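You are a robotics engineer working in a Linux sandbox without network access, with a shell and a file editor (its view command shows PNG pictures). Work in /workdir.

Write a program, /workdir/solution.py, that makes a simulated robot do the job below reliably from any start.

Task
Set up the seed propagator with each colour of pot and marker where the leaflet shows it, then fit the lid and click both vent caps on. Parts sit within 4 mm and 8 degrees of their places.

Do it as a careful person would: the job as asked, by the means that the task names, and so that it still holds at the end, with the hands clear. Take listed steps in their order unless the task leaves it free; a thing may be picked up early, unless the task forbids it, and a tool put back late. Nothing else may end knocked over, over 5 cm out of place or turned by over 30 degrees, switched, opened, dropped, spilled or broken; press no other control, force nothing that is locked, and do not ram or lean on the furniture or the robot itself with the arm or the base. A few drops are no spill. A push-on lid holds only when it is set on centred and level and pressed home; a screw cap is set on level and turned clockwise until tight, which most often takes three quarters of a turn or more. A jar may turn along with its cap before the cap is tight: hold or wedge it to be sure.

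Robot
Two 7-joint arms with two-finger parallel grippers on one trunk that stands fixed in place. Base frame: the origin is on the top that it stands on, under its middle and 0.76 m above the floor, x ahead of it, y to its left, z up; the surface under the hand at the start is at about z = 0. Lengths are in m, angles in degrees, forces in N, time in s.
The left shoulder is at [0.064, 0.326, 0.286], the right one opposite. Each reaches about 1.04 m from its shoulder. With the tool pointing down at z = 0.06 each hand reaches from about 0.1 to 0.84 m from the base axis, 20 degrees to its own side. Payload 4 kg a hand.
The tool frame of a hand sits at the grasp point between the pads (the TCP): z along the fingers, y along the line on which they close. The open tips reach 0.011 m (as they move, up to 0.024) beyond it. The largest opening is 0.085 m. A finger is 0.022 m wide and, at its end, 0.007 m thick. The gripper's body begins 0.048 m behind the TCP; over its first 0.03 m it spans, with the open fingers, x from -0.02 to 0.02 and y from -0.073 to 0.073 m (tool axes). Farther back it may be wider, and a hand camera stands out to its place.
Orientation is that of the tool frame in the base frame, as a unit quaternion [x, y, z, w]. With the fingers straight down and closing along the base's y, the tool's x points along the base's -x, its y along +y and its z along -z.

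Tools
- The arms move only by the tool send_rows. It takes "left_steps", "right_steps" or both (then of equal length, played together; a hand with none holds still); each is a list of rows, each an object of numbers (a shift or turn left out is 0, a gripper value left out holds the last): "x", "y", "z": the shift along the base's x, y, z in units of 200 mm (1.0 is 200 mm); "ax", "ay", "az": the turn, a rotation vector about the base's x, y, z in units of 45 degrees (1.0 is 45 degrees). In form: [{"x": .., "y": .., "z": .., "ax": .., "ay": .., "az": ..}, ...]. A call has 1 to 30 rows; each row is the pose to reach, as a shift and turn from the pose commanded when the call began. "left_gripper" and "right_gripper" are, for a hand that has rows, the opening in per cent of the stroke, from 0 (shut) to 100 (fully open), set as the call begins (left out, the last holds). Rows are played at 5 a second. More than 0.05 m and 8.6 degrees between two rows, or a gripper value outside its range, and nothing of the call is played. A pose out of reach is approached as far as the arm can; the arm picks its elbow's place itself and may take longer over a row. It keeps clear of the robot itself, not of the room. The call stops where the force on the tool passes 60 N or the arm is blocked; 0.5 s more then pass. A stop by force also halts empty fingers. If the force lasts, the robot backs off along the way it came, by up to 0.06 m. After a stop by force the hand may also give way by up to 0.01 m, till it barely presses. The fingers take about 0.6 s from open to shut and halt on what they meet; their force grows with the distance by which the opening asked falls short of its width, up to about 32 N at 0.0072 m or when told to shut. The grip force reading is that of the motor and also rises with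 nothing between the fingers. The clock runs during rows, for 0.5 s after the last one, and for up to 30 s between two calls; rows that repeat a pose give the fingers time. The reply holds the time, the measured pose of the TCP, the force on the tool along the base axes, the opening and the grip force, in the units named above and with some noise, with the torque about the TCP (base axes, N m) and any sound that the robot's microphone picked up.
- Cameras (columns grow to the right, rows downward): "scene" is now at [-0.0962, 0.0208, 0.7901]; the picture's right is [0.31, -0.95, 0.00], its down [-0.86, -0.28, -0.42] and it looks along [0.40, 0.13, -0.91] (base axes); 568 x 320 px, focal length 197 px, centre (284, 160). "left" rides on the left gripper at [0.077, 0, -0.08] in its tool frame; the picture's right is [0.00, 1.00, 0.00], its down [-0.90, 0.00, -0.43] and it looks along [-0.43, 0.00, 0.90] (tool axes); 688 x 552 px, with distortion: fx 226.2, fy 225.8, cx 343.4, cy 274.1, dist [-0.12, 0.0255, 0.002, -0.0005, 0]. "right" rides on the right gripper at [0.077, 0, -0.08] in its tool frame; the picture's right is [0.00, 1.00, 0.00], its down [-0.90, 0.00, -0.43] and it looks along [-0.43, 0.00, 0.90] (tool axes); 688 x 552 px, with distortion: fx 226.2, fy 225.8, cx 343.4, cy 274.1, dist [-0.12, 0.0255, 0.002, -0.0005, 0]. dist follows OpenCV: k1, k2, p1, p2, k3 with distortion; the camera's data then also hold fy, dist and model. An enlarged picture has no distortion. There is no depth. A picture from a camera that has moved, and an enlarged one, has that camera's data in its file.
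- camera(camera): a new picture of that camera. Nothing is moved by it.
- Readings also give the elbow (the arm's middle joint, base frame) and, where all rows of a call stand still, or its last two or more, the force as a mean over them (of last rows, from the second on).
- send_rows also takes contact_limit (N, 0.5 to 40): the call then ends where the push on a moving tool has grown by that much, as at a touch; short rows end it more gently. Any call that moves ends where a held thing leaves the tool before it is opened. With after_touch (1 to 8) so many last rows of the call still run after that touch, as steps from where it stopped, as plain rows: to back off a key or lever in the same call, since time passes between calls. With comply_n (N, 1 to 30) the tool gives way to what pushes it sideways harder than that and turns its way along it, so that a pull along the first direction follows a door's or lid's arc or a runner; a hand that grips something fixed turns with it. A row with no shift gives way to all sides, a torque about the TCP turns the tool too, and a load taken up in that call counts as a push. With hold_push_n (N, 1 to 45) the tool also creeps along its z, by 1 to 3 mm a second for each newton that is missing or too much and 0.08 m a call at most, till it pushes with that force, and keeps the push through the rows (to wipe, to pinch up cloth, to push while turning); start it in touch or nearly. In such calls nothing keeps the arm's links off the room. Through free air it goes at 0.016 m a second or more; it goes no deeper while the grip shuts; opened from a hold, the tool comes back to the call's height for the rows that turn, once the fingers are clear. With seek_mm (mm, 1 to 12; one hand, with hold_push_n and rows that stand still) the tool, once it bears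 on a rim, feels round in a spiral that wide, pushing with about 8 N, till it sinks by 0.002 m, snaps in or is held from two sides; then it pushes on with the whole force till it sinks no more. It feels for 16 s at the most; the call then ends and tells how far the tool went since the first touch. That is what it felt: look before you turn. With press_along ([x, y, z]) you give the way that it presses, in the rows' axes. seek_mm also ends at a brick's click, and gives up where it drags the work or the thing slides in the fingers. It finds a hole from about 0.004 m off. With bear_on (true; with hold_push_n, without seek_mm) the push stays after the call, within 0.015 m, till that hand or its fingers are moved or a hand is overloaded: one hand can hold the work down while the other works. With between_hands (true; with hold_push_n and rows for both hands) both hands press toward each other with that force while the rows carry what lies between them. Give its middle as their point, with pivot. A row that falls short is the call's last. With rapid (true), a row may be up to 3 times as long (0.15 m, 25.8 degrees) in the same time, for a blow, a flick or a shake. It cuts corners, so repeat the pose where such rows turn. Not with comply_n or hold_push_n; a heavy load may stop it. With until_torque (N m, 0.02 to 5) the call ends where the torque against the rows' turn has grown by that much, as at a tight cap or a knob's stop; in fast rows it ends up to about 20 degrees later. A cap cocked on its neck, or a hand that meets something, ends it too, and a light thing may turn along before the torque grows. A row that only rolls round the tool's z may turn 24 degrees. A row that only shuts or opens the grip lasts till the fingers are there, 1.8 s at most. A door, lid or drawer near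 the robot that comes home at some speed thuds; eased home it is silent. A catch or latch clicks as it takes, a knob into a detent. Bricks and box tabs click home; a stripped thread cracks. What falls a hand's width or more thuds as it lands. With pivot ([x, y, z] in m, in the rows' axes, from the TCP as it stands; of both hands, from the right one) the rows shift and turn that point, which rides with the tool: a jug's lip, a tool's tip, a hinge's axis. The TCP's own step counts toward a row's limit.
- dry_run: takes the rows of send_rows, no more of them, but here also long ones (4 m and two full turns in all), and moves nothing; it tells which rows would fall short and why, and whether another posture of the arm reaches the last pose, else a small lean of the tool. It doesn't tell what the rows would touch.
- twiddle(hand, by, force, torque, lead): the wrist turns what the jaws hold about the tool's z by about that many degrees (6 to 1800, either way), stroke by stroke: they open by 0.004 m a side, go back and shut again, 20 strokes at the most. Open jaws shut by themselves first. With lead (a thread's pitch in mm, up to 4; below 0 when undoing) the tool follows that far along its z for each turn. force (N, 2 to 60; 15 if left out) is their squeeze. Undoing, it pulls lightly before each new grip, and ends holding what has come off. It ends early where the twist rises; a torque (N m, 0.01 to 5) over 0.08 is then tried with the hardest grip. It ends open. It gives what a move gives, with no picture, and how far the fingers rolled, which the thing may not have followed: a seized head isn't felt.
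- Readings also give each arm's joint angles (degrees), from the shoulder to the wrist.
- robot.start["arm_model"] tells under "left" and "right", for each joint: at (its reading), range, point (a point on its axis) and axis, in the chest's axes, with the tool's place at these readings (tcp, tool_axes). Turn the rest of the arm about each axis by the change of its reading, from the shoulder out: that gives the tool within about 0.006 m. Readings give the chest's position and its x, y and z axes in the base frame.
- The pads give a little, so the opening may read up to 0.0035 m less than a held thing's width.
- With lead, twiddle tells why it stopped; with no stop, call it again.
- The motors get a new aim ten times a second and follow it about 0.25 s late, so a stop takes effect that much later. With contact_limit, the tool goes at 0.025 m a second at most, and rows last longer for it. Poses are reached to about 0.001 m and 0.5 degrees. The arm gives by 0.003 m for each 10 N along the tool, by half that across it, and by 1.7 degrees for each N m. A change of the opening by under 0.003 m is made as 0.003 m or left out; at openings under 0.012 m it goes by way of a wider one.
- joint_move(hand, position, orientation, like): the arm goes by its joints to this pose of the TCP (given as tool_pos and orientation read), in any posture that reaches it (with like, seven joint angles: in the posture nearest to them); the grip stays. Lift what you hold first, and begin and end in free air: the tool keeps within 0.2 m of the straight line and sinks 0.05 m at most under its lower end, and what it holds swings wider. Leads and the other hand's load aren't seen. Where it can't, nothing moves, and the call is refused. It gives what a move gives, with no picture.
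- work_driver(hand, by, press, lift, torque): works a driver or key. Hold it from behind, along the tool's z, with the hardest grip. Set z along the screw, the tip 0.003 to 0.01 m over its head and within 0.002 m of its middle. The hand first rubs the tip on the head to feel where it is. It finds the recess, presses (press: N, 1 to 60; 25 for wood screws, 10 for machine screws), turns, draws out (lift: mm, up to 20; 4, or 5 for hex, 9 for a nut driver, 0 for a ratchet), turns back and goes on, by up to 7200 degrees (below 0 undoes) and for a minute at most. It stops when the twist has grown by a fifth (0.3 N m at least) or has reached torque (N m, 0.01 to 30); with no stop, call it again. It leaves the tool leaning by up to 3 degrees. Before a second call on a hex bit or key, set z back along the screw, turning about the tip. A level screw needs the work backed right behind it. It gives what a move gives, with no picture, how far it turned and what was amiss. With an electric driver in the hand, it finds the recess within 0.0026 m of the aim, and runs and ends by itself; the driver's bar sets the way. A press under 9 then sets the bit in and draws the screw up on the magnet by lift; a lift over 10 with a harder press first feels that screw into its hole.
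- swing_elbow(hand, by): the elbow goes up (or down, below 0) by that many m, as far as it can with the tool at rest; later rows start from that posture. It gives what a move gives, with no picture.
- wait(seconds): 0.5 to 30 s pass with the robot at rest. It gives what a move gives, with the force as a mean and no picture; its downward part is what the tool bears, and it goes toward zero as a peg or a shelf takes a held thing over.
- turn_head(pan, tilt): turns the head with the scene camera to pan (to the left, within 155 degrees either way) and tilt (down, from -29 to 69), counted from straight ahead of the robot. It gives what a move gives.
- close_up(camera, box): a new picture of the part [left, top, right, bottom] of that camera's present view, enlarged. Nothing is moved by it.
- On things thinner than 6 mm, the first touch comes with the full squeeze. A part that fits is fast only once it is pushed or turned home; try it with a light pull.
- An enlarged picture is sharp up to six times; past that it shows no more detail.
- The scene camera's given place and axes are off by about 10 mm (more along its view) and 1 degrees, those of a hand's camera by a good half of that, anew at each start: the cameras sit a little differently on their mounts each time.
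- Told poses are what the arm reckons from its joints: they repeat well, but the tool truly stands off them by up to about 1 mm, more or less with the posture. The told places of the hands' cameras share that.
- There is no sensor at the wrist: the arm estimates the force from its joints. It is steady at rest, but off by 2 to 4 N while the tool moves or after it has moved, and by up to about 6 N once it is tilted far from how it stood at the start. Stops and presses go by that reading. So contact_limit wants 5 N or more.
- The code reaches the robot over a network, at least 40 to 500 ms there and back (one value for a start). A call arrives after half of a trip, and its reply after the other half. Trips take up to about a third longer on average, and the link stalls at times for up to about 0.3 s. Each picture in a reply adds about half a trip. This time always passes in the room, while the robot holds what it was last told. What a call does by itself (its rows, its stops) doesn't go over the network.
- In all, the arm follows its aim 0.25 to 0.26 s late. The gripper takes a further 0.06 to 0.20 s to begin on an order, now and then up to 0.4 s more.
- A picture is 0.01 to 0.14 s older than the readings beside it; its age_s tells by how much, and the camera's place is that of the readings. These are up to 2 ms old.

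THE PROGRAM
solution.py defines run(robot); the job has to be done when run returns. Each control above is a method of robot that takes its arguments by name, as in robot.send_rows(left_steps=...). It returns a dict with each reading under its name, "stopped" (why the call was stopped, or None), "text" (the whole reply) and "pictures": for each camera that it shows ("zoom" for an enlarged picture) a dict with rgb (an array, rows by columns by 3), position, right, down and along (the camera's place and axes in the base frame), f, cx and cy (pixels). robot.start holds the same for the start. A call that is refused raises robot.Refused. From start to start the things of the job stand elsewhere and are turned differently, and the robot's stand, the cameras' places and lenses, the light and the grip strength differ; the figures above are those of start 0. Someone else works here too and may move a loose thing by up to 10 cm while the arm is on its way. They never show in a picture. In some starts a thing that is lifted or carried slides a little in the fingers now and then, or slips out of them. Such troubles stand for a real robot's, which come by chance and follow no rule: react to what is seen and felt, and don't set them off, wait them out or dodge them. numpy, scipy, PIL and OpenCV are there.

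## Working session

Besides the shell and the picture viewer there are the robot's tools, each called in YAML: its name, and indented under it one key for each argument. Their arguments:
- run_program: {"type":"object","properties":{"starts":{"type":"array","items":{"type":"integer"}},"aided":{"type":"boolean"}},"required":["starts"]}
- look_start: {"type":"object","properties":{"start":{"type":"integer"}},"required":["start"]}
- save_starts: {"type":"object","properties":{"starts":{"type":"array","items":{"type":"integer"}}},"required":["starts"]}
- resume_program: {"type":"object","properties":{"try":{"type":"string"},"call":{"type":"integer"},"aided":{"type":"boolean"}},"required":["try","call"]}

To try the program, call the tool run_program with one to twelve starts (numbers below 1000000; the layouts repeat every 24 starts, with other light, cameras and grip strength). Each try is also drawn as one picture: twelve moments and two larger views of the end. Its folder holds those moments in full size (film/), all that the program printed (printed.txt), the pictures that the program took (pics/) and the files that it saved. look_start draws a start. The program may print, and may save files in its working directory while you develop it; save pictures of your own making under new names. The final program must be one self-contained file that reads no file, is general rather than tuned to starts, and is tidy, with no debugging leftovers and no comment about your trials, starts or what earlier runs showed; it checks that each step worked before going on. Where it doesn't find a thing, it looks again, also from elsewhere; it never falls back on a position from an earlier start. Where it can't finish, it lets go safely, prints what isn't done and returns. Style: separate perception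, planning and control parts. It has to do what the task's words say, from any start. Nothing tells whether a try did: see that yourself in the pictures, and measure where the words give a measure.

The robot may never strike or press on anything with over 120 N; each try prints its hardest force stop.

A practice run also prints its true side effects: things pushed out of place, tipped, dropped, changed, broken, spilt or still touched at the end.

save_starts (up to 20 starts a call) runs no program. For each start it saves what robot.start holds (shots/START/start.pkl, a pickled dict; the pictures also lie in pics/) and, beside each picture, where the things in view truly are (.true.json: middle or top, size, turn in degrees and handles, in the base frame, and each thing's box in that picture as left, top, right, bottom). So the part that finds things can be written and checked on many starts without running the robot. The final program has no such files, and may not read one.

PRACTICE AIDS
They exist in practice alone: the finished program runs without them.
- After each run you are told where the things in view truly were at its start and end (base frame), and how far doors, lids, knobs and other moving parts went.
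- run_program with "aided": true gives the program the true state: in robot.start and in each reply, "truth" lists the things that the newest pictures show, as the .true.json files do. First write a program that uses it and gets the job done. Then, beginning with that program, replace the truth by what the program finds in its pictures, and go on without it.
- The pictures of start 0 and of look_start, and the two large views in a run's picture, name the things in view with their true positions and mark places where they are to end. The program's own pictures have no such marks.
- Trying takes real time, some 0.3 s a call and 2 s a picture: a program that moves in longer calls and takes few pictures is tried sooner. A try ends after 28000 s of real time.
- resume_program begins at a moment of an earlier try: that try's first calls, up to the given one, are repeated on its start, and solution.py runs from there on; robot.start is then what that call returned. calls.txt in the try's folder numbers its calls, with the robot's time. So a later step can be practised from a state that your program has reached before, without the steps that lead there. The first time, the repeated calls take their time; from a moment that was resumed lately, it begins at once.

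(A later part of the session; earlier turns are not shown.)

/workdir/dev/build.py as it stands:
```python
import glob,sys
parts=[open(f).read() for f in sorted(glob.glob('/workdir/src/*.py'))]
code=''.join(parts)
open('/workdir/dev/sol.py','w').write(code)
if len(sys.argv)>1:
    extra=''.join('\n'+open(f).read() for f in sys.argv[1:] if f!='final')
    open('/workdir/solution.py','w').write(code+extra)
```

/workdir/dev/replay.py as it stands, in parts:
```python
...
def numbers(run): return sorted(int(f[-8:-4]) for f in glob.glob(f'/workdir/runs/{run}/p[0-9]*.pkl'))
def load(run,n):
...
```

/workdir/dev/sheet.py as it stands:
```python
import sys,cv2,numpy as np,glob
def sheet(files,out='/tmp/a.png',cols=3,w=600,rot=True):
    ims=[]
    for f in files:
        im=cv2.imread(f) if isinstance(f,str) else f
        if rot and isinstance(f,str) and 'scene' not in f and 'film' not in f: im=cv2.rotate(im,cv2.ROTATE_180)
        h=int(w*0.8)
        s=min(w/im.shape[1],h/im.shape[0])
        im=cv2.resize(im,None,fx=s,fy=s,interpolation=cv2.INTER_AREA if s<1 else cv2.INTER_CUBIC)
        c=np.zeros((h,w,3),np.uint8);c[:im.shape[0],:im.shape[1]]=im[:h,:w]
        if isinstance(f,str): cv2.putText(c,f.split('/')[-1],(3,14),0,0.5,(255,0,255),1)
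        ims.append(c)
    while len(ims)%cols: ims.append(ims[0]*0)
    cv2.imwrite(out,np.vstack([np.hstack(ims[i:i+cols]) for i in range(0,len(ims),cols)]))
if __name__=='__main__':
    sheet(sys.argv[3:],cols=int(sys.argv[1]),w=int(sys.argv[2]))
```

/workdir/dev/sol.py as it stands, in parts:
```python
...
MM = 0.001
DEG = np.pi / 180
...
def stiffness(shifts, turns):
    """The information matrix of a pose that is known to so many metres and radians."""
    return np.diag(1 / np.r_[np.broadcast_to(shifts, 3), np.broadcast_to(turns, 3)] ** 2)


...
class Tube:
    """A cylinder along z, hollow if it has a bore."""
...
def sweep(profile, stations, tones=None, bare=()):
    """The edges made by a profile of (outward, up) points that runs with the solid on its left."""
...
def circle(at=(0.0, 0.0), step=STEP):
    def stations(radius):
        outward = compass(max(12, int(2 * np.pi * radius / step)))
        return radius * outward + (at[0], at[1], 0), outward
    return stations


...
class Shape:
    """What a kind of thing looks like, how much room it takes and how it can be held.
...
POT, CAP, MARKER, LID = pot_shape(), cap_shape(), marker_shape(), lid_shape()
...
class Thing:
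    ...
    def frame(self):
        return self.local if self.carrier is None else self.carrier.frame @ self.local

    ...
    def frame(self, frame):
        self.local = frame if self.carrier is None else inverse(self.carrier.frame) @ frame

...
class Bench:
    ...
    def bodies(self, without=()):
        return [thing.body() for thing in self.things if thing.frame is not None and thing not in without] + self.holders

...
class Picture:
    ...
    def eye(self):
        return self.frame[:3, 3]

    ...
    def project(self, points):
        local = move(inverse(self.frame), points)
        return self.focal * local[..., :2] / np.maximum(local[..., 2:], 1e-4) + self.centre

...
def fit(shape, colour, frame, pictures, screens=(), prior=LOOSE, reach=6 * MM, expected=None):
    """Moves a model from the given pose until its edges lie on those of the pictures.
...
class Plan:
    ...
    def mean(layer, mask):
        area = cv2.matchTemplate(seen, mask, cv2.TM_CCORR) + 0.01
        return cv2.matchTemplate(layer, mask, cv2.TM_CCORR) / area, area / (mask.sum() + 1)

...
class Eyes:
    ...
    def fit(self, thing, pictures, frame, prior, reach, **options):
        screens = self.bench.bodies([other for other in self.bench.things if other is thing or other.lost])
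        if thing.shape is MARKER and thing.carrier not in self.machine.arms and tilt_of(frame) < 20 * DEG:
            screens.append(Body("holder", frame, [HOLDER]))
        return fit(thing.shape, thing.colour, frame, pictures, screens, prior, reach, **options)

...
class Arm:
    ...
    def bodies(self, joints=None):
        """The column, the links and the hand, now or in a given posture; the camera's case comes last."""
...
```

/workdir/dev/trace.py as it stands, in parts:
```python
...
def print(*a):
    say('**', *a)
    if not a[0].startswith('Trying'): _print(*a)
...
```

```bash
cd /workdir; for k in 48 49 50 53; do echo == $k; grep -v "spot\|scan" runs/012_start$k/log.txt | grep -n "\*\*\|TRUTH\|STOP\|FAILED\|False" | cut -c1-190 | head -24; done
```

```text
== 48
19:[107 224s 251r]   STOP joint_move stopped (left hand): the held thing left the tool; the commanded pose is now the measured one
21:[107 224s 251r] ** Trying again: the blue pot is not between the fingers.
22:[111 227s 257r] ** Trying again: there is no way to get hold of the blue pot for its place.
23:[115 233s 263r] ** Trying again: there is no way to get hold of the blue pot for its place.
24:[119 237s 269r] ** Trying again: there is no way to get hold of the blue pot for its place.
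25:[123 242s 276r] ** Trying again: there is no way to get hold of the blue pot for its place.
26:[127 246s 282r] ** Trying again: there is no way to get hold of the blue pot for its place.
27:[127 246s 282r] ** Putting off the blue pot.
68:[221 415s 469r]   held FAILED 0 err [0.3 0.4 1.7] tilt 1.3/0 yaw 88.2/-92.0
69:[221 415s 469r] ** Trying again: the blue marker cannot be made out in the hand.
102:[297 557s 651r] ** Trying again: there is no way to get hold of the blue pot for its place.
103:[301 562s 657r] ** Trying again: there is no way to get hold of the blue pot for its place.
104:[305 568s 663r] ** Trying again: there is no way to get hold of the blue pot for its place.
105:[309 573s 670r] ** Trying again: there is no way to get hold of the blue pot for its place.
106:[313 578s 676r] ** Trying again: there is no way to get hold of the blue pot for its place.
107:[317 583s 683r] ** Trying again: there is no way to get hold of the blue pot for its place.
108:[317 583s 683r] ** Putting off the blue pot.
109:[321 588s 690r] ** Trying again: there is no way to get hold of the blue pot for its place.
110:[325 594s 696r] ** Trying again: there is no way to get hold of the blue pot for its place.
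111:[329 598s 702r] ** Trying again: there is no way to get hold of the blue pot for its place.
112:[333 604s 709r] ** Trying again: there is no way to get hold of the blue pot for its place.
113:[337 608s 715r] ** Trying again: there is no way to get hold of the blue pot for its place.
114:[341 613s 721r] ** Trying again: there is no way to get hold of the blue pot for its place.
115:[341 613s 721r] ** Putting off the blue pot.
== 49
6:[84 161s 208r] ** Trying again: the leaflet cannot be read.
21:[126 235s 282r] ** Trying again: the blue pot is not where it was.
23:[127 239s 286r] ** Trying again: no clear way for the right arm.
25:[127 239s 289r] ** Trying again: no clear way for the right arm.
27:[127 239s 294r] ** Trying again: no clear way for the right arm.
29:[127 239s 297r] ** Trying again: no clear way for the right arm.
31:[127 239s 300r] ** Trying again: no clear way for the right arm.
32:[127 239s 300r] ** Putting off the blue pot.
61:[183 332s 405r] ** Trying again: no clear way for the right arm.
64:[186 335s 412r] ** Trying again: no clear way for the right arm.
67:[189 337s 418r] ** Trying again: no clear way for the right arm.
70:[192 340s 425r] ** Trying again: no clear way for the right arm.
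73:[195 343s 432r] ** Trying again: no clear way for the right arm.
76:[198 346s 438r] ** Trying again: no clear way for the right arm.
77:[198 346s 438r] ** Putting off the yellow marker.
82:[208 366s 464r] ** Trying again: the yellow marker does not go down into its place.
87:[217 377s 481r] ** Trying again: the yellow marker does not go down into its place.
92:[226 388s 498r] ** Trying again: the yellow marker does not go down into its place.
97:[235 400s 516r] ** Trying again: the yellow marker does not go down into its place.
102:[244 411s 534r] ** Trying again: the yellow marker does not go down into its place.
104:[248 415s 539r]   STOP send_rows stopped in row 2 (left hand): the held thing left the tool; the commanded pose is now the measured one
105:[248 415s 539r] ** Trying again: the yellow marker is not between the fingers.
106:[248 415s 539r] ** Stopped: a step failed again and again.
107:[249 417s 541r]   TRUTH moved yellow marker [0.242, 0.2, 0.02] -> [0.242, 0.201, 0.012] 90
== 50
17:[103 221s 258r]   TRUTH moved blue pot [0.207, 0.391, 0.037] -> [0.224, 0.298, 0.037] 0
18:[104 221s 259r]   locate blue pot False q0.12 t0.00 n217 err [-15.9  93.1  -0.1] tilt 0.0/0
19:[106 225s 261r] ** Trying again: the blue pot has moved.
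109:[300 572s 657r]   locate red marker False q0.62 t0.61 n198 err [-0.6  0.7 -0.2] tilt 0.0/0 yaw -89.2/94.0
110:[300 572s 657r] ** The red marker does not sit right.
111:[300 572s 657r] INSPECT False [(0.9, 0.0), (0.9, 0.0), (0.7, 0.0), (0.9, 0.0), (0.8, 2.0), (0.8, 0.8), (0.7, 0.9), (1.2, 1.6)]
132:[338 639s 733r]   locate red marker False q0.61 t0.60 n199 err [-0.9  1.2 -0.3] tilt 0.0/0 yaw 90.1/93.0
133:[338 639s 733r] ** The red marker does not sit right.
134:[338 639s 733r] INSPECT False [(0.9, 0.0), (0.9, 0.0), (0.7, 0.0), (0.9, 0.0), (0.6, 1.7), (0.8, 0.7), (0.7, 1.1), (1.2, 1.9)]
159:[387 722s 827r]   locate red marker False q0.56 t0.55 n200 err [-1.2  0.5 -0.8] tilt 0.0/0 yaw 91.2/93.0
160:[387 722s 827r] ** The red marker does not sit right.
161:[387 722s 827r] INSPECT False [(0.9, 0.0), (1.0, 0.0), (0.9, 0.0), (1.0, 0.0), (0.7, 1.8), (0.8, 1.0), (0.7, 1.0), (1.0, 1.9)]
162:[387 722s 827r] ** Stopped: not all parts could be fitted.
163:[389 726s 829r] ** Not done: red marker, lid, vent cap 1, vent cap 2.
== 53
8:[130 256s 318r]   held FAILED 0.6527777777777778 err [ 0.2 -1.1 -0.2] tilt 83.0/84
9:[130 256s 318r] ** Trying again: the yellow pot cannot be made out in the hand.
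10:[134 270s 343r]   held FAILED 0.6018957345971564 err [ 0.2 -0.9 -0.5] tilt 83.1/84
11:[134 270s 343r] ** Trying again: the yellow pot cannot be made out in the hand.
14:[141 288s 369r] ** Trying again: the yellow pot cannot be put there as it is held.
15:[145 304s 396r]   held FAILED 0.5898617511520737 err [ 0.8 -0.9 -0.3] tilt 83.0/81
16:[145 304s 396r] ** Trying again: the yellow pot cannot be made out in the hand.
17:[148 315s 414r]   held FAILED 0.5642201834862385 err [ 1.2 -1.   0. ] tilt 83.0/81
18:[148 315s 414r] ** Trying again: the yellow pot cannot be made out in the hand.
19:[151 325s 432r]   held FAILED 0.5898617511520737 err [ 1.2 -1.   0. ] tilt 83.0/81
20:[151 325s 432r] ** Trying again: the yellow pot cannot be made out in the hand.
21:[151 325s 432r] ** Putting off the yellow pot.
22:[151 325s 435r] ** Stopped: a step failed again and again.
23:[153 336s 449r] ** Not done: red pot, white pot, blue pot, yellow pot, red marker, white marker, blue marker, yellow marker, lid, vent cap 1, vent cap 2.
```

```bash
cd /workdir; cat dev/replay.py dev/show.py dev/t_drop.py dev/ed.py; cat shots/0/pics/*scene*.true.json | head -c 3500
```

```text
"""rebuild the job state and picture of a traced run"""
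import pickle,glob,cv2,numpy as np,os
from sol import *
import fake
np.set_printoptions(precision=1,suppress=True,linewidth=200)
def tw(T): return to_twist(T)/np.repeat([MM,DEG],3)
_jobs={}
def numbers(run): return sorted(int(f[-8:-4]) for f in glob.glob(f'/workdir/runs/{run}/p[0-9]*.pkl'))
def load(run,n):
    d=pickle.load(open(f'/workdir/runs/{run}/p{n:04d}.pkl','rb'))
    k=int(run.split('start')[1])%24
    if run not in _jobs:
        j=_jobs[run]=Job(fake.Stub(k))
        for a in j.arms:
            import json
            dd=json.load(open(f'/workdir/runs/{run}/pics/000_{a.side}.json'));dd['rgb']=cv2.imread(f'/workdir/runs/{run}/pics/000_{a.side}.png')[:,:,::-1]
            j.eyes.gains[a]=Picture(dd).white_balance()
    j=_jobs[run];b=j.bench;by={t.name:t for t in b.things}
    for t in b.things: t.carrier=None;t.local,t.lost=d['things'][t.name]
    for a in j.arms:
        a.frame,a.joints,a.opening,ld=d['arms'][a.side];a.load=by.get(ld)
        if a.load: a.load.ride_on(a);a.load_width=a.opening
    arm=[a for a in j.arms if a.side==d['side']][0];j.eyes.mounts[arm]=d['mount'];b.ends=d['ends'] if isinstance(d['ends'],tuple) else (d['ends']['right'],d['ends']['left'])
    b.holders=[Body('holder',f,[HOLDER]) for f in d['holders']]
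    data=dict(d['data']);data['rgb']=cv2.imdecode(data.pop('png'),1)
    j.by,j.truth,j.wide=by,d['truth'],data.get('dist') is not None
    return j,arm,j.eyes.picture(arm,data)
def true_frames(j,th):
    ts=j.truth.get('caps',[]) if th.shape is CAP else [j.truth[th.name]] if th.name in j.truth else []
    out=[]
    for t in ts:
        c=np.array(t['centre'])
        if th.shape is LEAFLET: out.append(shift(*c)@turn(Z,t['yaw']*DEG)@shift(0,-.026,0)@turn(X,-27*DEG)@shift(*-th.shape.middle))
        else: out.append(fake.true_frame(th,t))
    return out
def bgr(pic): return cv2.rotate((np.clip(pic.rgb[:,:,::-1],0,1)*255).astype(np.uint8),cv2.ROTATE_180)
def grey(m): return cv2.rotate(cv2.cvtColor((np.clip(m,0,1)*255).astype(np.uint8),cv2.COLOR_GRAY2BGR),cv2.ROTATE_180)
"""show.py run,n,name ... : overlay of the fit (green = matched, red = not) on stored pictures"""
import sys;sys.path.insert(0,'/workdir/dev')
from replay import *
from sheet import sheet
def marked(p,th,frame,screens,s=1.5):
    im=cv2.resize((np.clip(p.rgb[:,:,::-1],0,1)*255).astype(np.uint8),None,fx=s,fy=s,interpolation=cv2.INTER_CUBIC)
    o=contour(th.shape,frame,p,screens)
    if len(o[0])>5:
        _,off,sharp,tint,pix=match(o,th.colour,frame,p,.8*MM);clear=sharp*(.6+.4*tint);pix=pix[0]
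        good=(clear>.3)&(np.abs(off)<max(.45*MM/pix,1)+.3)
        for (u,v),k,c in zip(p.project(move(frame,o[0])),good,clear):
            cv2.circle(im,(int(((u+.5)*s-.5)*16),int(((v+.5)*s-.5)*16)),26,(0,255,0) if k else (255,0,255) if c>.3 else (0,0,255),-1,cv2.LINE_AA,4)
    return cv2.rotate(im,cv2.ROTATE_180)
if __name__=='__main__':
    ims=[]
    for run,n,name in [a.split(',') for a in sys.argv[1:]]:
        n=max(k for k in numbers(run) if k<=int(n));j,a,p=load(run,n);th=j.by[name];th.lost=False
        if th.frame is None: th.frame=true_frames(j,th)[0]
        f=j.eyes.resting(th,[p],th.frame,5*MM,2*MM) if th.carrier is None else j.eyes.fit(th,[p],th.frame,stiffness(3*MM,4*DEG),5*MM)
        print(run,n,name,round(f.quality,2),f.count,move(f.frame,th.shape.middle)/MM,tilt_of(f.frame)/DEG,j.truth.get(name,{}).get('centre'))
        ims.append(marked(p,th,f.frame,j.bench.bodies([o for o in j.bench.things if o is th or o.lost])))
    sheet(ims,'/tmp/a.png',min(len(ims),2 if len(ims)<5 else 3),800 if len(ims)<5 else 620)
"""random lying poses: can the planner bring the thing home?"""
import sys;sys.path.insert(0,'/workdir/dev')
from replay import *
import time
from multiprocessing import Pool
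C=['yellow','blue','white','red']
def setup(k):
    j=Job(fake.Stub(k));b=j.bench;ts=fake.truths(k);fake.seed(b,ts);b.unsafe_below=.075
    for t in b.things: t.lost=t.frame is None
    if b.leaflet.frame is not None:
        t=[t for t in ts if t['name']=='leaflet'][0];j.truth={'leaflet':t};b.leaflet.frame=true_frames(j,b.leaflet)[0]
    dr={'fennel':0,'marigold':.143,'cosmos':.286,'sorrel':-.143}
    y0=[t['centre'][1]-dr[t['name'].split()[0]]-.098 for t in ts if 'drawer' in t['name']]
    left=.595+(y0[0] if y0 else 0);b.ends=(left-BENCH_LENGTH,left)
    for a in j.arms: a.joints=j.planner.home(a,0);a.frame=a.chain.forward(a.joints[None])[0][0]
    return j,b,b.seats(C,C)
def work(i):
    rng=np.random.default_rng(i);j,b,seats=setup(i%24);kind=sys.argv[1];pl=j.planner
    if any(t.frame is None for t in b.parts+[b.base]): return None
    order=list(seats);idx=dict(pot=rng.integers(4),marker=4+rng.integers(4),cap=9+rng.integers(2))[kind];th=order[idx]
    for t in order[:idx]: t.frame=seats[t].frame
    a,g=th.middle,seats[th].frame[:3,3]
    for _ in range(300):
        p=a+(g-a)*rng.uniform(0,1)+rng.normal(size=3)*.04
        R=turn(Z,rng.uniform(0,7))@dict(pot=turn(Y,83*DEG),marker=turn(X,90*DEG),cap=turn(X,np.pi))[kind]
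        on=any(bd.frame is not None and bd.body().distance(np.array([[p[0],p[1],.005]]))[0]<0 for bd in b.boards)
        T=shift(p[0],p[1],.01*on)@th.shape.resting(R);S=move(T,th.shape.surface)
        if min(o.distance(S).min() for o in b.bodies([th]+b.boards)+b.room()[:1]+[x.bodies()[0] for x in j.arms])>.002: break
    else: return None
    th.frame=T;t0=time.time();path=[]
    try:
        for _ in range(4):
            if pl.can_bring(th,seats[th]): break
            s=j.stopover(th,seats[th].frame);th.frame=s.frame;path.append(round(tilt_of(s.frame)/DEG))
        else: path.append('LOOP')
    except Trouble: path.append('FAIL' if any(np.isfinite(pl._holds(x,th,th.frame,TAKE_GAP)[0]).any() for x in j.arms) else 'NOHOLD')
    return i,th.name,(move(T,th.shape.middle)/MM).round(),path,round(time.time()-t0,1)
if __name__=='__main__':
    res=[r for r in Pool(2).map(work,range(int(sys.argv[2])),1) if r]
    import collections
    for r in res:
        if any(isinstance(x,str) for x in r[3]): print(r)
    print(collections.Counter(str(r[3]) for r in res),'time',np.mean([r[4] for r in res]),max(r[4] for r in res))
"""sub(a,b,a,b...) / between(start,end,new): edit whichever src file holds the text; a first argument ending in .py names the file"""
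import glob
def _find(args):
    if args[0].endswith('.py'): return ['/workdir/'+args[0]],args[1:]
    return sorted(glob.glob('/workdir/src/*.py')),args
def _one(files,a):
    hits=[(p,open(p).read()) for p in files if a in open(p).read()]
    assert len(hits)==1 and hits[0][1].count(a)==1,(a,[(p,s.count(a)) for p,s in hits])
    return hits[0]
def sub(*args):
    files,pairs=_find(args)
    for a,b in zip(pairs[::2],pairs[1::2]):
        p,s=_one(files,a);open(p,'w').write(s.replace(a,b))
def between(*args):
    files,(start,end,new)=_find(args)
    p,s=_one(files,start);a=s.index(start);b=s.index(end,a+1) if end else len(s)
    open(p,'w').write(s[:a]+new+s[b:])
{"time_s": 0.0, "things": [{"name": "propagator base", "centre": [0.284, 0.05, 0.017], "size": [0.204, 0.25, 0.034], "yaw": -93.0, "tilt": 0, "foot_top_z": [0.0, 0.034], "box": [273, 125, 336, 190]}, {"name": "yellow seed pot", "centre": [0.326, 0.499, 0.027], "size": [0.056, 0.056, 0.054], "yaw": 79.0, "tilt": 0, "foot_top_z": [0.0, 0.054], "box": [207, 110, 222, 126]}, {"name": "lettuce plant marker", "centre": [0.4, 0.284, 0.05], "size": [0.038, 0.003, 0.08], "yaw": -90.0, "tilt": 0, "foot_top_z": [0.01, 0.09], "box": [259, 109, 268, 120]}, {"name": "blue seed pot", "centre": [0.492, 0.32, 0.027], "size": [0.056, 0.056, 0.054], "yaw": -71.0, "tilt": 0, "foot_top_z": [0.0, 0.054], "box": [258, 94, 270, 109]}, {"name": "kale plant marker", "centre": [0.4, 0.408, 0.05], "size": [0.038, 0.003, 0.08], "yaw": -90.0, "tilt": 0, "foot_top_z": [0.01, 0.09], "box": [233, 101, 242, 113]}, {"name": "white seed pot", "centre": [0.167, 0.412, 0.037], "size": [0.056, 0.056, 0.054], "yaw": -88.0, "tilt": 0, "foot_top_z": [0.01, 0.064]}, {"name": "leek plant marker", "centre": [0.4, 0.222, 0.05], "size": [0.038, 0.003, 0.08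], "yaw": -90.0, "tilt": 0, "foot_top_z": [0.01, 0.09], "box": [273, 113, 281, 123]}, {"name": "red seed pot", "centre": [0.34, 0.297, 0.037], "size": [0.056, 0.056, 0.054], "yaw": 35.0, "tilt": 0, "foot_top_z": [0.01, 0.064], "box": [250, 118, 263, 134]}, {"name": "pea plant marker", "centre": [0.4, 0.346, 0.05], "size": [0.038, 0.003, 0.08], "yaw": -90.0, "tilt": 0, "foot_top_z": [0.01, 0.09], "box": [246, 105, 255, 116]}, {"name": "propagator lid", "centre": [0.276, -0.226, 0.074], "size": [0.19, 0.236, 0.127], "yaw": -88.0, "tilt": 0, "foot_top_z": [0.01, 0.137], "box": [342, 135, 407, 210]}, {"name": "vent cap", "centre": [0.147, 0.233, 0.018], "size": [0.038, 0.038, 0.016], "yaw": -15.0, "tilt": 0, "foot_top_z": [0.01, 0.026], "box": [250, 166, 259, 176]}, {"name": "vent cap", "centre": [0.269, 0.199, 0.018], "size": [0.038, 0.038, 0.016], "yaw": 114.0, "tilt": 0, "foot_top_z": [0.01, 0.026], "box": [268, 144, 277, 153]}, {"name": "marigold drawer", "centre": [0.603, 0.291, 0.376], "handles": [[0.54, 0.291, 0.376]], "moves": "slides", "axis": [-1.0, 0.0, 0.0], "now": 0.0, "shut_open": [0.0, 0.1], "box": [268, 0, 291, 30]}, {"name": "sorrel drawer", "centre": [0.603, 0.005, 0.376], "handles": [[0.54, 0.005, 0.376]], "moves": "slides", "axis": [-1.0, 0.0, 0.0], "now": 0.0, "shut_open": [0.0, 0.1], "box": [333, 13, 383, 48]}, {"name": "cosmos drawer", "centre": [0.603, 0.434, 0.376], "handles": [[0.54, 0.434, 0.376]], "moves": "slides", "axis": [-1.0, 0.0, 0.0], "now": 0.0, "shut_open": [0.0, 0.1], "box": [213, 0, 244, 20]}, {"name": "fennel drawer", "centre": [0.603, 0.148, 0.376], "handles": [[0.54, 0.148, 0.376]], "moves": "slides", "axis": [-1.0, 0.0, 0.0], "now": 0.0, "shut_open": [0.0, 0.1], "box": [292, 4, 336, 39]}]}
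```

```bash
cd /workdir; for k in 56 60 61; do echo == $k; grep -v "spot\|scan" runs/012_start$k/log.txt | grep -n "\*\*\|TRUTH\|STOP\|FAILED\|False" | cut -c1-170 | head -22; done; sed -n 77,104p <(grep -v "spot\|scan" runs/012_start49/log.txt) | cut -c1-170
```

```text
== 56
5:[74 157s 204r]   locate yellow pot False q0.65 t0.59 n238 err [ 0.8 -0.3 -1.2] tilt 85.0/83
6:[74 157s 204r] ** Trying again: the yellow pot is not where it was.
8:[84 180s 233r]   locate yellow pot False q0.65 t0.59 n238 err [ 0.8 -0.5 -1.5] tilt 84.9/83
9:[84 180s 233r] ** Trying again: the yellow pot is not where it was.
11:[94 203s 262r]   locate yellow pot False q0.63 t0.58 n238 err [ 0.7 -0.5 -1.2] tilt 85.0/83
12:[94 203s 262r] ** Trying again: the yellow pot is not where it was.
17:[113 240s 305r]   held FAILED 0.655367231638418 err [-0.  -1.1  0.2] tilt 83.1/84
18:[113 240s 305r] ** Trying again: the yellow pot cannot be made out in the hand.
19:[117 258s 333r]   held FAILED 0.6574585635359116 err [0.4 0.2 0.9] tilt 83.1/84
20:[117 258s 333r] ** Trying again: the yellow pot cannot be made out in the hand.
21:[120 271s 362r]   held FAILED 0.6538461538461539 err [0.4 0.1 0.9] tilt 83.1/84
22:[120 271s 362r] ** Trying again: the yellow pot cannot be made out in the hand.
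23:[120 271s 362r] ** Putting off the yellow pot.
24:[120 271s 365r] ** Stopped: a step failed again and again.
25:[122 282s 378r] ** Not done: red pot, white pot, blue pot, yellow pot, red marker, white marker, blue marker, yellow marker, lid, vent cap 1, vent cap 2.
== 60
64:[209 377s 462r]   locate blue marker False q0.45 t0.36 n102 err [-1.7 -2.6 -1.4] tilt 0.0/0 yaw 91.6/-91.0
65:[209 377s 462r] ** Trying again: the blue marker is not where it was.
72:[230 419s 503r] ** Trying again: no clear way for the right arm.
75:[234 423s 511r] ** Trying again: no clear way for the right arm.
78:[238 428s 519r] ** Trying again: no clear way for the right arm.
81:[242 432s 527r] ** Trying again: no clear way for the right arm.
84:[246 437s 536r] ** Trying again: no clear way for the right arm.
85:[246 437s 536r] ** Putting off the blue marker.
90:[259 462s 571r]   locate blue marker False q0.50 t0.47 n98 err [-1.7 -1.9 -0.4] tilt 0.0/0 yaw 4.5/-179.0
91:[259 462s 571r] ** Trying again: the blue marker is not where it was put.
92:[259 462s 571r] ** Trying again: there is no way to get hold of the white marker for its place.
97:[289 526s 637r]   STOP joint_move stopped (right hand): the held thing left the tool; the commanded pose is now the measured one
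98:[289 526s 637r] ** Trying again: the white marker is not between the fingers.
99:[384 707s 861r] ** Trying again: there is no way to get hold of the white marker for its place.
100:[391 722s 878r] ** Trying again: there is no way to get hold of the white marker for its place.
101:[539 977s 1203r] ** Trying again: there is no way to get hold of the white marker for its place.
102:[717 1313s 1630r] ** Trying again: there is no way to get hold of the white marker for its place.
103:[717 1313s 1630r] ** Putting off the white marker.
110:[730 1339s 1660r] ** Trying again: no clear way for the right arm.
113:[733 1342s 1667r] ** Trying again: no clear way for the right arm.
116:[736 1346s 1674r] ** Trying again: no clear way for the right arm.
119:[739 1349s 1682r] ** Trying again: no clear way for the right arm.
== 61
26:[113 222s 263r] ** Trying again: there is no way to get hold of the white pot for its place.
27:[118 236s 283r] ** Trying again: there is no way to get hold of the white pot for its place.
28:[121 243s 301r] ** Trying again: there is no way to get hold of the white pot for its place.
29:[123 243s 313r] ** Trying again: there is no way to get hold of the white pot for its place.
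30:[125 243s 325r] ** Trying again: there is no way to get hold of the white pot for its place.
31:[127 243s 338r] ** Trying again: there is no way to get hold of the white pot for its place.
32:[127 243s 338r] ** Putting off the white pot.
62:[193 392s 477r]   held FAILED 0 err [0.3 1.8 0.8] tilt 1.0/0 yaw 90.0/-90.0
63:[193 392s 477r] ** Trying again: the blue marker cannot be made out in the hand.
66:[201 402s 491r]   held FAILED 0 err [0.3 1.  0.8] tilt 0.2/1 yaw 90.0/-90.0
67:[201 402s 491r] ** Trying again: the blue marker cannot be made out in the hand.
70:[209 411s 506r]   held FAILED 0 err [0.4 0.7 1.1] tilt 0.1/1 yaw 89.7/-90.0
71:[209 411s 506r] ** Trying again: the blue marker cannot be made out in the hand.
74:[217 421s 520r]   held FAILED 0 err [0.4 0.7 1.5] tilt 0.2/1 yaw 89.6/-90.0
75:[217 421s 520r] ** Trying again: the blue marker cannot be made out in the hand.
78:[225 431s 534r]   held FAILED 0 err [ 0.1 -0.5  1.9] tilt 0.4/1 yaw 89.5/-90.0
79:[225 431s 534r] ** Trying again: the blue marker cannot be made out in the hand.
82:[233 441s 548r]   held FAILED 0 err [-0.  -1.   2.8] tilt 0.2/1 yaw 90.0/-89.0
83:[233 441s 548r] ** Trying again: the blue marker cannot be made out in the hand.
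84:[233 441s 548r] ** Putting off the blue marker.
115:[314 580s 728r] ** Trying again: there is no way to get hold of the white pot for its place.
116:[319 589s 741r] ** Trying again: there is no way to get hold of the white pot for its place.
[198 346s 438r] ** Putting off the yellow marker.
[201 355s 449r]   held q0.90 t0.85 n70 fits 1 change [-0.1  0.2 -0.4 -0.  -0.   0.2] err [-2.3 -0.   5.3] tilt 0.2/2 yaw 0.4/-179.0
[204 360s 456r]   held q0.90 t0.81 n70 fits 1 change [-0.   0.2 -0.1  0.1 -0.1 -0.2] err [-2.7  0.7  5.8] tilt 0.3/2 yaw -0.2/-180.0
[205 361s 457r]   near [ 0.9  0.   5.6  0.2 -0.2  0. ]
[207 364s 462r]   push 10  [ 0.7 -0.8  5.6  0.2 -0.1  0. ] [-3.1, -0.4, 9.0]
[208 366s 464r] ** Trying again: the yellow marker does not go down into its place.
[210 367s 466r]   held q0.94 t0.89 n70 fits 1 change [-0.4 -0.  -0.1  0.   0.1  0. ] err [-1.8  0.4  5. ] tilt 0.3/2 yaw 0.0/-180.0
[213 372s 472r]   held q0.94 t0.87 n70 fits 1 change [ 0.3  0.1  0.3  0.  -0.2 -0.2] err [-2.2  0.3  5.7] tilt 0.2/2 yaw -0.1/-180.0
[214 373s 474r]   near [ 0.1  0.1  5.4 -0.1 -0.4  0. ]
[216 376s 478r]   push 10  [-0.  -0.6  5.4 -0.1 -0.4  0. ] [-3.3, 1.8, 9.2]
[217 377s 481r] ** Trying again: the yellow marker does not go down into its place.
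[219 378s 483r]   held q0.96 t0.91 n70 fits 1 change [ 0.   0.2  0.1 -0.1  0.   0. ] err [-2.1  0.8  5.2] tilt 0.3/2 yaw 0.1/-180.0
[222 383s 489r]   held q0.94 t0.87 n70 fits 1 change [ 0.3 -0.2  0.1  0.  -0.1  0.2] err [-1.7  0.2  5.8] tilt 0.5/1 yaw 0.3/-180.0
[223 384s 491r]   near [0.3 0.4 5.9 0.2 0.2 0.2]
[225 387s 496r]   push 10  [ 0.7 -0.4  5.9 -0.1  0.2 -0.5] [-2.4, 0.3, 7.8]
[226 388s 498r] ** Trying again: the yellow marker does not go down into its place.
[228 389s 501r]   held q0.91 t0.87 n69 fits 1 change [ 0.4 -0.2  0.1  0.1 -0.  -0. ] err [-1.6 -0.3  4.9] tilt 0.2/2 yaw 0.2/-180.0
[231 394s 507r]   held q0.94 t0.89 n69 fits 1 change [-0.   0.3  0.2  0.1 -0.1 -0.1] err [-1.8  0.5  5.8] tilt 0.1/2 yaw -0.3/-180.0
[232 395s 509r]   near [ 0.3  0.   5.6 -0.   0.1  0.4]
[234 398s 514r]   push 10  [ 0.5 -0.6  5.7  0.1  0.1 -0.3] [-4.9, 1.7, 10.0]
[235 400s 516r] ** Trying again: the yellow marker does not go down into its place.
[237 401s 518r]   held q0.96 t0.92 n70 fits 1 change [-0.4  0.4 -0.2  0.   0.2 -0.1] err [-2.2  0.5  4.8] tilt 0.1/2 yaw -0.3/180.0
[240 406s 525r]   held q0.86 t0.78 n70 fits 1 change [ 0.2 -0.2  0.1  0.  -0.1 -0. ] err [-2.6  0.3  5.4] tilt 0.4/1 yaw 0.1/-180.0
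[241 407s 526r]   near [ 0.8 -0.2  5.4  0.2 -0.3  0.1]
[243 410s 532r]   push 10  [ 0.7 -1.1  5.5 -0.3  0.   0.2] [-2.4, 0.5, 10.2]
[244 411s 534r] ** Trying again: the yellow marker does not go down into its place.
[246 412s 536r]   held q0.89 t0.83 n70 fits 1 change [ 0.1 -0.5 -0.1 -0.1 -0.1  0.1] err [-2.1  0.5  5.2] tilt 0.4/2 yaw 0.3/-180.0
[248 415s 539r]   STOP send_rows stopped in row 2 (left hand): the held thing left the tool; the commanded pose is now the measured one
```

```bash
cd /workdir; cat dev/t_fit.py; cat dev/fake.py; cat /tmp/p1.py; cat dev/t_col.py | head -50
```

```text
"""fits from disturbed poses on stored zooms: right/wrong acceptance"""
import sys;sys.path.insert(0,'/workdir/dev')
from replay import *
import collections,time
from multiprocessing import Pool
def work(run):
    out=[];rng=np.random.default_rng(0);ns=numbers(run)
    for n in ns:
        j,a,p=load(run,n)
        if j.wide or np.allclose(j.eyes.mounts[a],np.eye(4)): continue
        b=j.bench
        for th in b.parts+[b.base]:
            if th.carrier is not None: continue
            Ts=true_frames(j,th)
            if not Ts: continue
            if th.shape is CAP: Ts=[min(Ts,key=lambda T:np.linalg.norm(p.project(move(T,CAP.middle))-p.centre))] if th is b.caps[0] else []
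            for T in Ts:
                if tilt_of(T)>3*DEG: continue
                if th.shape is BASE: T=T
                mid=move(T,th.shape.middle);px=p.project(mid)
                if np.linalg.norm((px-p.size/2)/p.size)>.25 or np.linalg.norm(mid-p.eye)>.5: continue
                ex=[o for o in b.things if o is th or o.lost or (o.shape is CAP and th.shape is CAP)]
                if p.shows(move(T,th.shape.surface)+.002*Z,b.bodies(ex+b.boards)).mean()<.4: continue
                if th.shape is CAP:
                    for c in b.caps: c.lost=True
                for d in (4,15,40,'colour'):
                    col=th.colour
                    if d=='colour':
                        if th.shape not in (POT,MARKER): continue
                        th.colour=rng.choice([c for c in COLOURS if c!=col]);G=T
                    else:
                        an=rng.uniform(0,7);G=shift(d*MM*np.cos(an),d*MM*np.sin(an),0)@T@turn(Z,rng.normal()*d*.3*DEG)
                    f=j.eyes.resting(th,[p],G,8*MM,2*MM);th.colour=col
                    o,t=misfit(th.shape,f.frame,T)
                    ok=o<5*MM and t<6*DEG and d!='colour'
                    out.append((th.name.split()[-1] if th.shape is not CAP else 'cap',d,ok,f.good,f.quality,f"{run},{n},{th.name} d{d} off {o/MM:.1f} {t/DEG:.0f} q {f.quality:.2f} n {f.count} tint {f.tint:.2f}",f.tint))
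    return out
if __name__=='__main__':
    runs=[r.split('/')[-1] for x in sys.argv[1:] for r in sorted(glob.glob(f'/workdir/runs/{x}*'))]
    res=sum(Pool(2).map(work,runs,1),[])
    st=collections.defaultdict(list)
    for r in res:
        st[r[0]].append(r)
        if (r[1]==4 and not(r[2] and r[3])) or (r[3] and not r[2]): print('WRONG' if r[3] else 'miss ',r[5])
    for k,v in st.items():
        print(k,'near ok %.2f'%np.mean([r[2] and r[3] for r in v if r[1]==4]),len(v),'right q',np.round(np.percentile([r[4] for r in v if r[2]],[1,5,25,50]),2).tolist(),'wrong q',np.round(np.percentile([r[4] for r in v if not r[2] and r[1]!='colour'] or [0],[50,90,97,100]),2).tolist(),'tint right',np.round(np.percentile([r[6] for r in v if r[2] and r[1]==4],[0,2,10,50]),2).tolist(),'other colour',round(max([r[6] for r in v if r[1]=='colour']+[0]),2),'accepted wrong',sum(r[3] and not r[2] for r in v))
"""offline helpers: a start's robot stub and truth -> bench"""
import pickle,json,numpy as np
from sol import *
class Stub:
    class Refused(Exception): pass
    def __init__(s,n): s.start=pickle.load(open(f'/workdir/shots/{n}/start.pkl','rb'))
def truths(n):
    th={}
    for c in ['scene','left','right']:
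        for t in json.load(open(f'/workdir/shots/{n}/pics/000_{c}.true.json'))['things']: th[(t['name'],tuple(t['centre']))]=t
    return list(th.values())
MK=dict(kale='blue',pea='red',lettuce='yellow',leek='white')
def thing_of(bench,t,used=()):
    n=t['name']
    if n.endswith('seed pot'): return bench.pots[n.split()[0]]
    if 'marker' in n: return bench.markers[MK[n.split()[0]]]
    if n=='vent cap': return [c for c in bench.caps if c not in used][0]
    if n=='propagator base': return bench.base
    if n=='propagator lid': return bench.lid
    if n=='leaflet': return bench.leaflet
    if n=='seed pot board': return bench.boards[0]
    if n=='lid board': return bench.boards[1]
def true_frame(th,t):
    c=np.array(t['centre']);R=turn(Z,t['yaw']*DEG)
    if th.shape is LEAFLET: R=R@turn(X,-36*DEG)
    elif t.get('tilt'): R=R@turn(Y,t['tilt']*DEG)
    if th.shape is BOARD: c[2]=0.005
    return shift(*c)@R@shift(*-th.shape.middle)
def seed(bench,ts):
    used=[]
    for t in ts:
        th=thing_of(bench,t,used)
        if th is not None: used.append(th);th.frame=true_frame(th,t)
import sys;sys.path.insert(0,'/workdir/dev')
from replay import *
run,name=sys.argv[1:3]
j,a,p=load(run,numbers(run)[-1]);b=j.bench;b.unsafe_below=.075
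C=['yellow','blue','white','red'];seats=b.seats(C,C);th=j.by[name];pl=j.planner
for t in b.things: print(t.name,t.lost,None if t.frame is None else (t.middle/MM,round(tilt_of(t.frame)/DEG),round(yaw_of(t.frame)/DEG),round(t.corners[:,2].min()/MM,1)))
def why(arm,frame,gap):
    sh=th.shape;bodies=pl.obstacles(arm,[th])
    for h in sh.holds:
        row=[]
        for t in sh.turns[::max(len(sh.turns)//12,1)]:
            T=(frame@t@h.frame)[None];q,ok=arm.chain.solve(T)
            if not ok[0]: row.append('ik');continue
            r='OK'
            for k,S in enumerate((T,backed(T,BACK_OFF),raised(T,rise_to_carry(sh,frame)))):
                q2,ok=arm.chain.solve(S,q)
                room=clearances(arm.chain,q2,bodies,[h.width,h.width+2*gap])[:,0]
                if not ok[0]: r=f'ik{k}';break
                if room.min()<0: r=f"{k}:{([x.name for x in bodies]+['self'])[room.argmin()]}{room.min()/MM:.0f}";break
            row.append(r)
        print(arm.side,round(h.lean/DEG),row)
print('take')
for arm in j.arms: why(arm,th.frame,TAKE_GAP)
print('put')
for arm in j.arms: why(arm,seats[th].frame,PUT_GAP)
import sys;sys.path.insert(0,'/workdir/dev')
from replay import *
import collections
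st=collections.defaultdict(list)
np.set_printoptions(precision=2)
for run in [r.split('/')[-1] for r in sorted(glob.glob(f'/workdir/runs/{sys.argv[1]}*'))]:
    ns=numbers(run);fin=pickle.load(open(f'/workdir/runs/{run}/p{ns[-1]:04d}.pkl','rb'))['things']
    for n in ns:
        j,a,p=load(run,n)
        if n==ns[0]: print(run,[j.eyes.gains[x] for x in j.arms])
        if n<25: continue
        b=j.bench
        for t in b.things: t.local,t.lost=fin[t.name]
        for t in b.boards:
            if t.name in j.truth: t.frame=fake.true_frame(t,j.truth[t.name])
        H=np.dstack(p._tones).astype(np.float32)
        def add(key,P,scr):
            P=P[p.shows(P,scr)]
            if len(P)>12 and np.linalg.norm(P.mean(0)-p.eye)<.5: st[key].append((run[-2:]+a.side[0],p.sample(H,p.project(P[None]))[0]))
        allb=[t.body() for t in b.things if t.frame is not None]
        g=np.array([(x,y,.0015) for x in np.arange(.05,.64,.01) for y in np.arange(-.5,.5,.01)])
        add('wood',g,allb)
        for t in b.boards:
            if t.frame is not None: add(t.name,move(t.frame,np.array([(x,y,.0125) for x in np.arange(-.12,.12,.01) for y in np.arange(-.14,.14,.01)])),allb)
        for t in b.parts:
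            if t.frame is None: continue
            others=[o.body() for o in b.things if o is not t and o.frame is not None]
            e=move(inverse(t.frame),p.eye)
            if t.shape is POT:
                c=compass(60);c=c[c@unit(e)>.25]
                if len(c): add(t.name+' wall',move(t.frame,np.concatenate([c*(.0228+.0034*z/.042)+z*Z for z in (.01,.02,.03)])),others)
                add(t.name+' rim',move(t.frame,compass(60)*.0262+.054*Z),others)
                if e[2]>.15: add('soil',move(t.frame,compass(30)*.012+.048*Z),others)
            if t.shape is MARKER and abs(unit(e)[1])>.3:
                add(t.name,move(t.frame,np.array([(0,np.sign(e[1])*.0015,z) for z in np.arange(.02,.058,.002)])),others)
            if t.shape is CAP: add('cap',move(t.frame,compass(30)*.008+.0162*Z),others)
for k in sorted(st):
    v=np.concatenate([x[1] for x in st[k]])
    print(f'{k:18s}',len(st[k]),*[np.percentile(v[:,i],[5,25,50,75,95]) for i in range(3)])
    if k in('wood','board 1','board 2','white pot wall'):
        for c in sorted({x[0] for x in st[k]}):
            v=np.concatenate([x[1] for x in st[k] if x[0]==c]);print('      ',c,*[np.percentile(v[:,i],[10,50,90]) for i in range(3)])
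```

```bash
cd /workdir; python3 dev/build.py; time python3 dev/show.py 012_start56,74,"yellow pot" 012_start53,148,"yellow pot" 012_start50,300,"red marker" 012_start60,209,"blue marker"
```

```text
012_start56 74 yellow pot 0.82 234 [320.4 410.6  25.9] 83.27691580759671 [0.319, 0.411, 0.026]
012_start53 148 yellow pot 0.56 218 [319.3 579.8 115.8] 80.26083040863233 [0.319, 0.581, 0.116]
012_start50 300 red marker 0.8 80 [222.   29.8  53.8] 0.0 [0.224, 0.03, 0.056]
012_start60 209 blue marker 0.45 102 [411.3 248.5  48.6] 0.0 [0.413, 0.251, 0.05]
real	0m1.841s
user	0m1.968s
sys	0m0.187s
```

View /tmp/a.png

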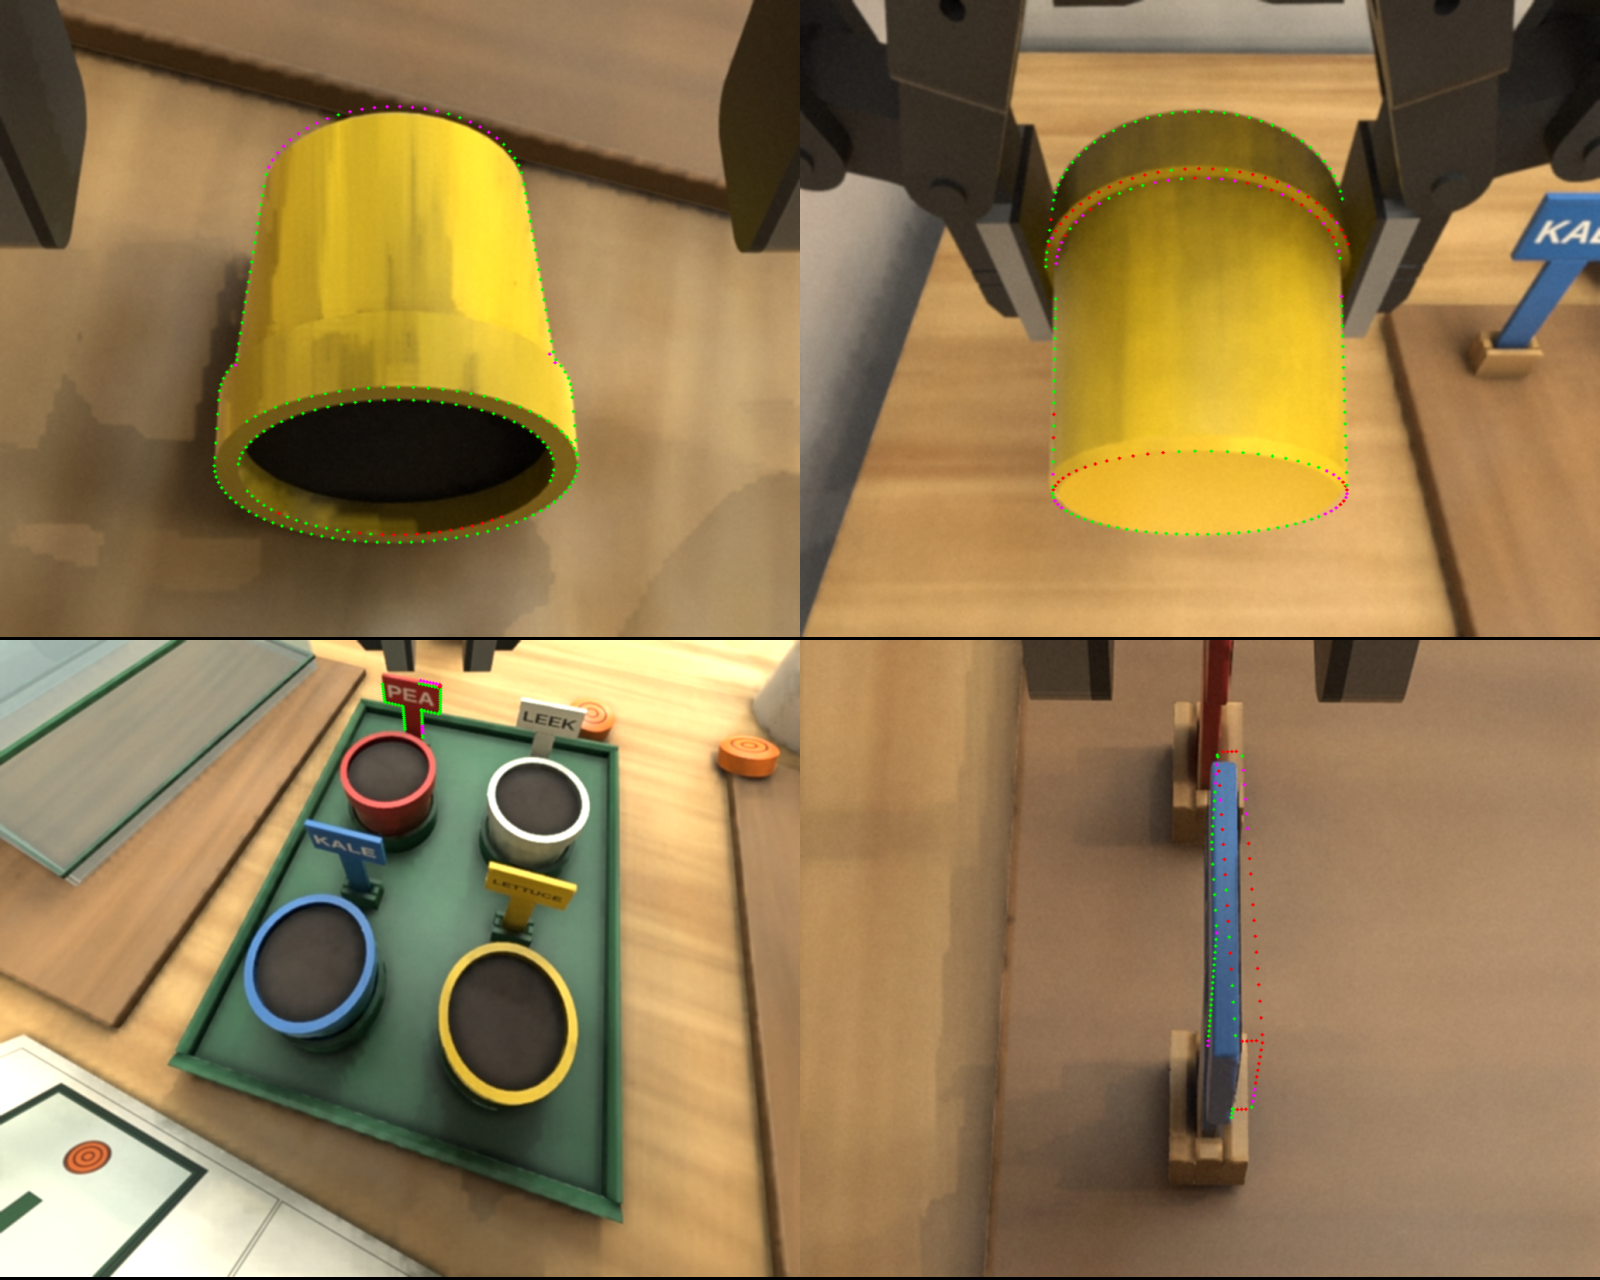

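```bash
cd /workdir; cat > /tmp/foot.py <<'E'
import sys;sys.path.insert(0,'/workdir/dev')
from replay import *
import sol
def pot(foot,ch,rch):
    wall, collar, bore, neck, top, soil = np.array([26.2, 28, 24.4, 42, 54, 48]) * MM
    foot,ch,rch=foot*MM,ch*MM,rch*MM
    profile = [(0, 0), (foot-rch, 0),(foot,ch), (wall, neck), (collar, neck), (collar, top), (bore, top), (bore, soil)]
    solids = [Tube(foot-rch,0,ch)]+[Tube(foot + (wall - foot) * third / 3, max(ch,neck * third / 3), neck * (third + 1) / 3) for third in range(3)]
    return Shape(sweep(profile, circle(), bare=(6,)), solids + [Tube(collar, neck, top, bore)],rests=[np.eye(4)],soil=(bore, soil), turns=24,cones=[(foot, ch, wall, neck), (collar, neck, collar, top)])
cases=[]
for run,ns in (('012_start56',(74,84,94,110,113,117,120)),('012_start53',(122,127,130,134,145,148,151)),('012_start51',(95,100,110,120,130,140))):
    for n in ns:
        n=max(k for k in numbers(run) if k<=n);j,a,p=load(run,n);th=a.load or min(j.bench.pots.values(),key=lambda t:np.linalg.norm(p.project(t.middle)-p.centre))
        if th.shape is POT: cases.append((p,th.colour,th.frame.copy(),j.bench.bodies([o for o in j.bench.things if o is th or o.lost])))
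for prm in [(22.8,.1,.01),(23,2,1),(23,3,1),(23,3,1.5),(23,3,2),(23,2,2),(23.2,4,1.5),(23.2,4,2),(23.4,4,2),(23.4,3,1.5),(22.8,3,1.5)]:
    s=pot(*prm);q=[fit(s,c,f,[p],scr,stiffness(3*MM,4*DEG),4*MM).quality for p,c,f,scr in cases]
    print(prm,round(np.mean(q),3),np.round(np.array(q)*100).astype(int))
E
python3 /tmp/foot.py
```

```text
(22.8, 0.1, 0.01) 0.762 [83 82 82 72 61 66 65 94 72 60 62 61 60 61 79 99 89 78 99 97]
(23, 2, 1) 0.8 [93 91 92 74 61 66 65 94 79 67 72 62 61 60 84 99 95 89 99 97]
(23, 3, 1) 0.788 [92 90 91 72 64 65 66 94 77 67 71 61 60 61 79 99 90 79 99 97]
(23, 3, 1.5) 0.785 [91 89 89 72 64 65 66 97 82 59 71 60 58 60 84 99 90 79 99 97]
(23, 3, 2) 0.782 [91 89 91 72 64 65 66 96 81 59 70 60 58 56 82 99 90 80 99 97]
(23, 2, 2) 0.789 [91 91 91 74 61 66 65 96 82 60 68 58 57 56 84 99 97 87 99 97]
(23.2, 4, 1.5) 0.779 [91 89 89 74 64 66 65 95 82 55 71 59 59 57 79 99 89 79 99 97]
(23.2, 4, 2) 0.773 [90 89 89 74 64 66 65 95 82 62 70 56 55 53 74 99 87 79 99 97]
(23.4, 4, 2) 0.769 [87 86 85 73 66 65 65 97 82 60 68 57 55 55 75 99 88 79 99 97]
(23.4, 3, 1.5) 0.781 [90 89 90 72 66 66 66 95 84 57 68 57 56 56 83 99 91 81 99 97]
(22.8, 3, 1.5) 0.78 [91 90 91 70 64 62 62 92 81 60 70 61 60 59 84 99 90 79 99 97]
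```

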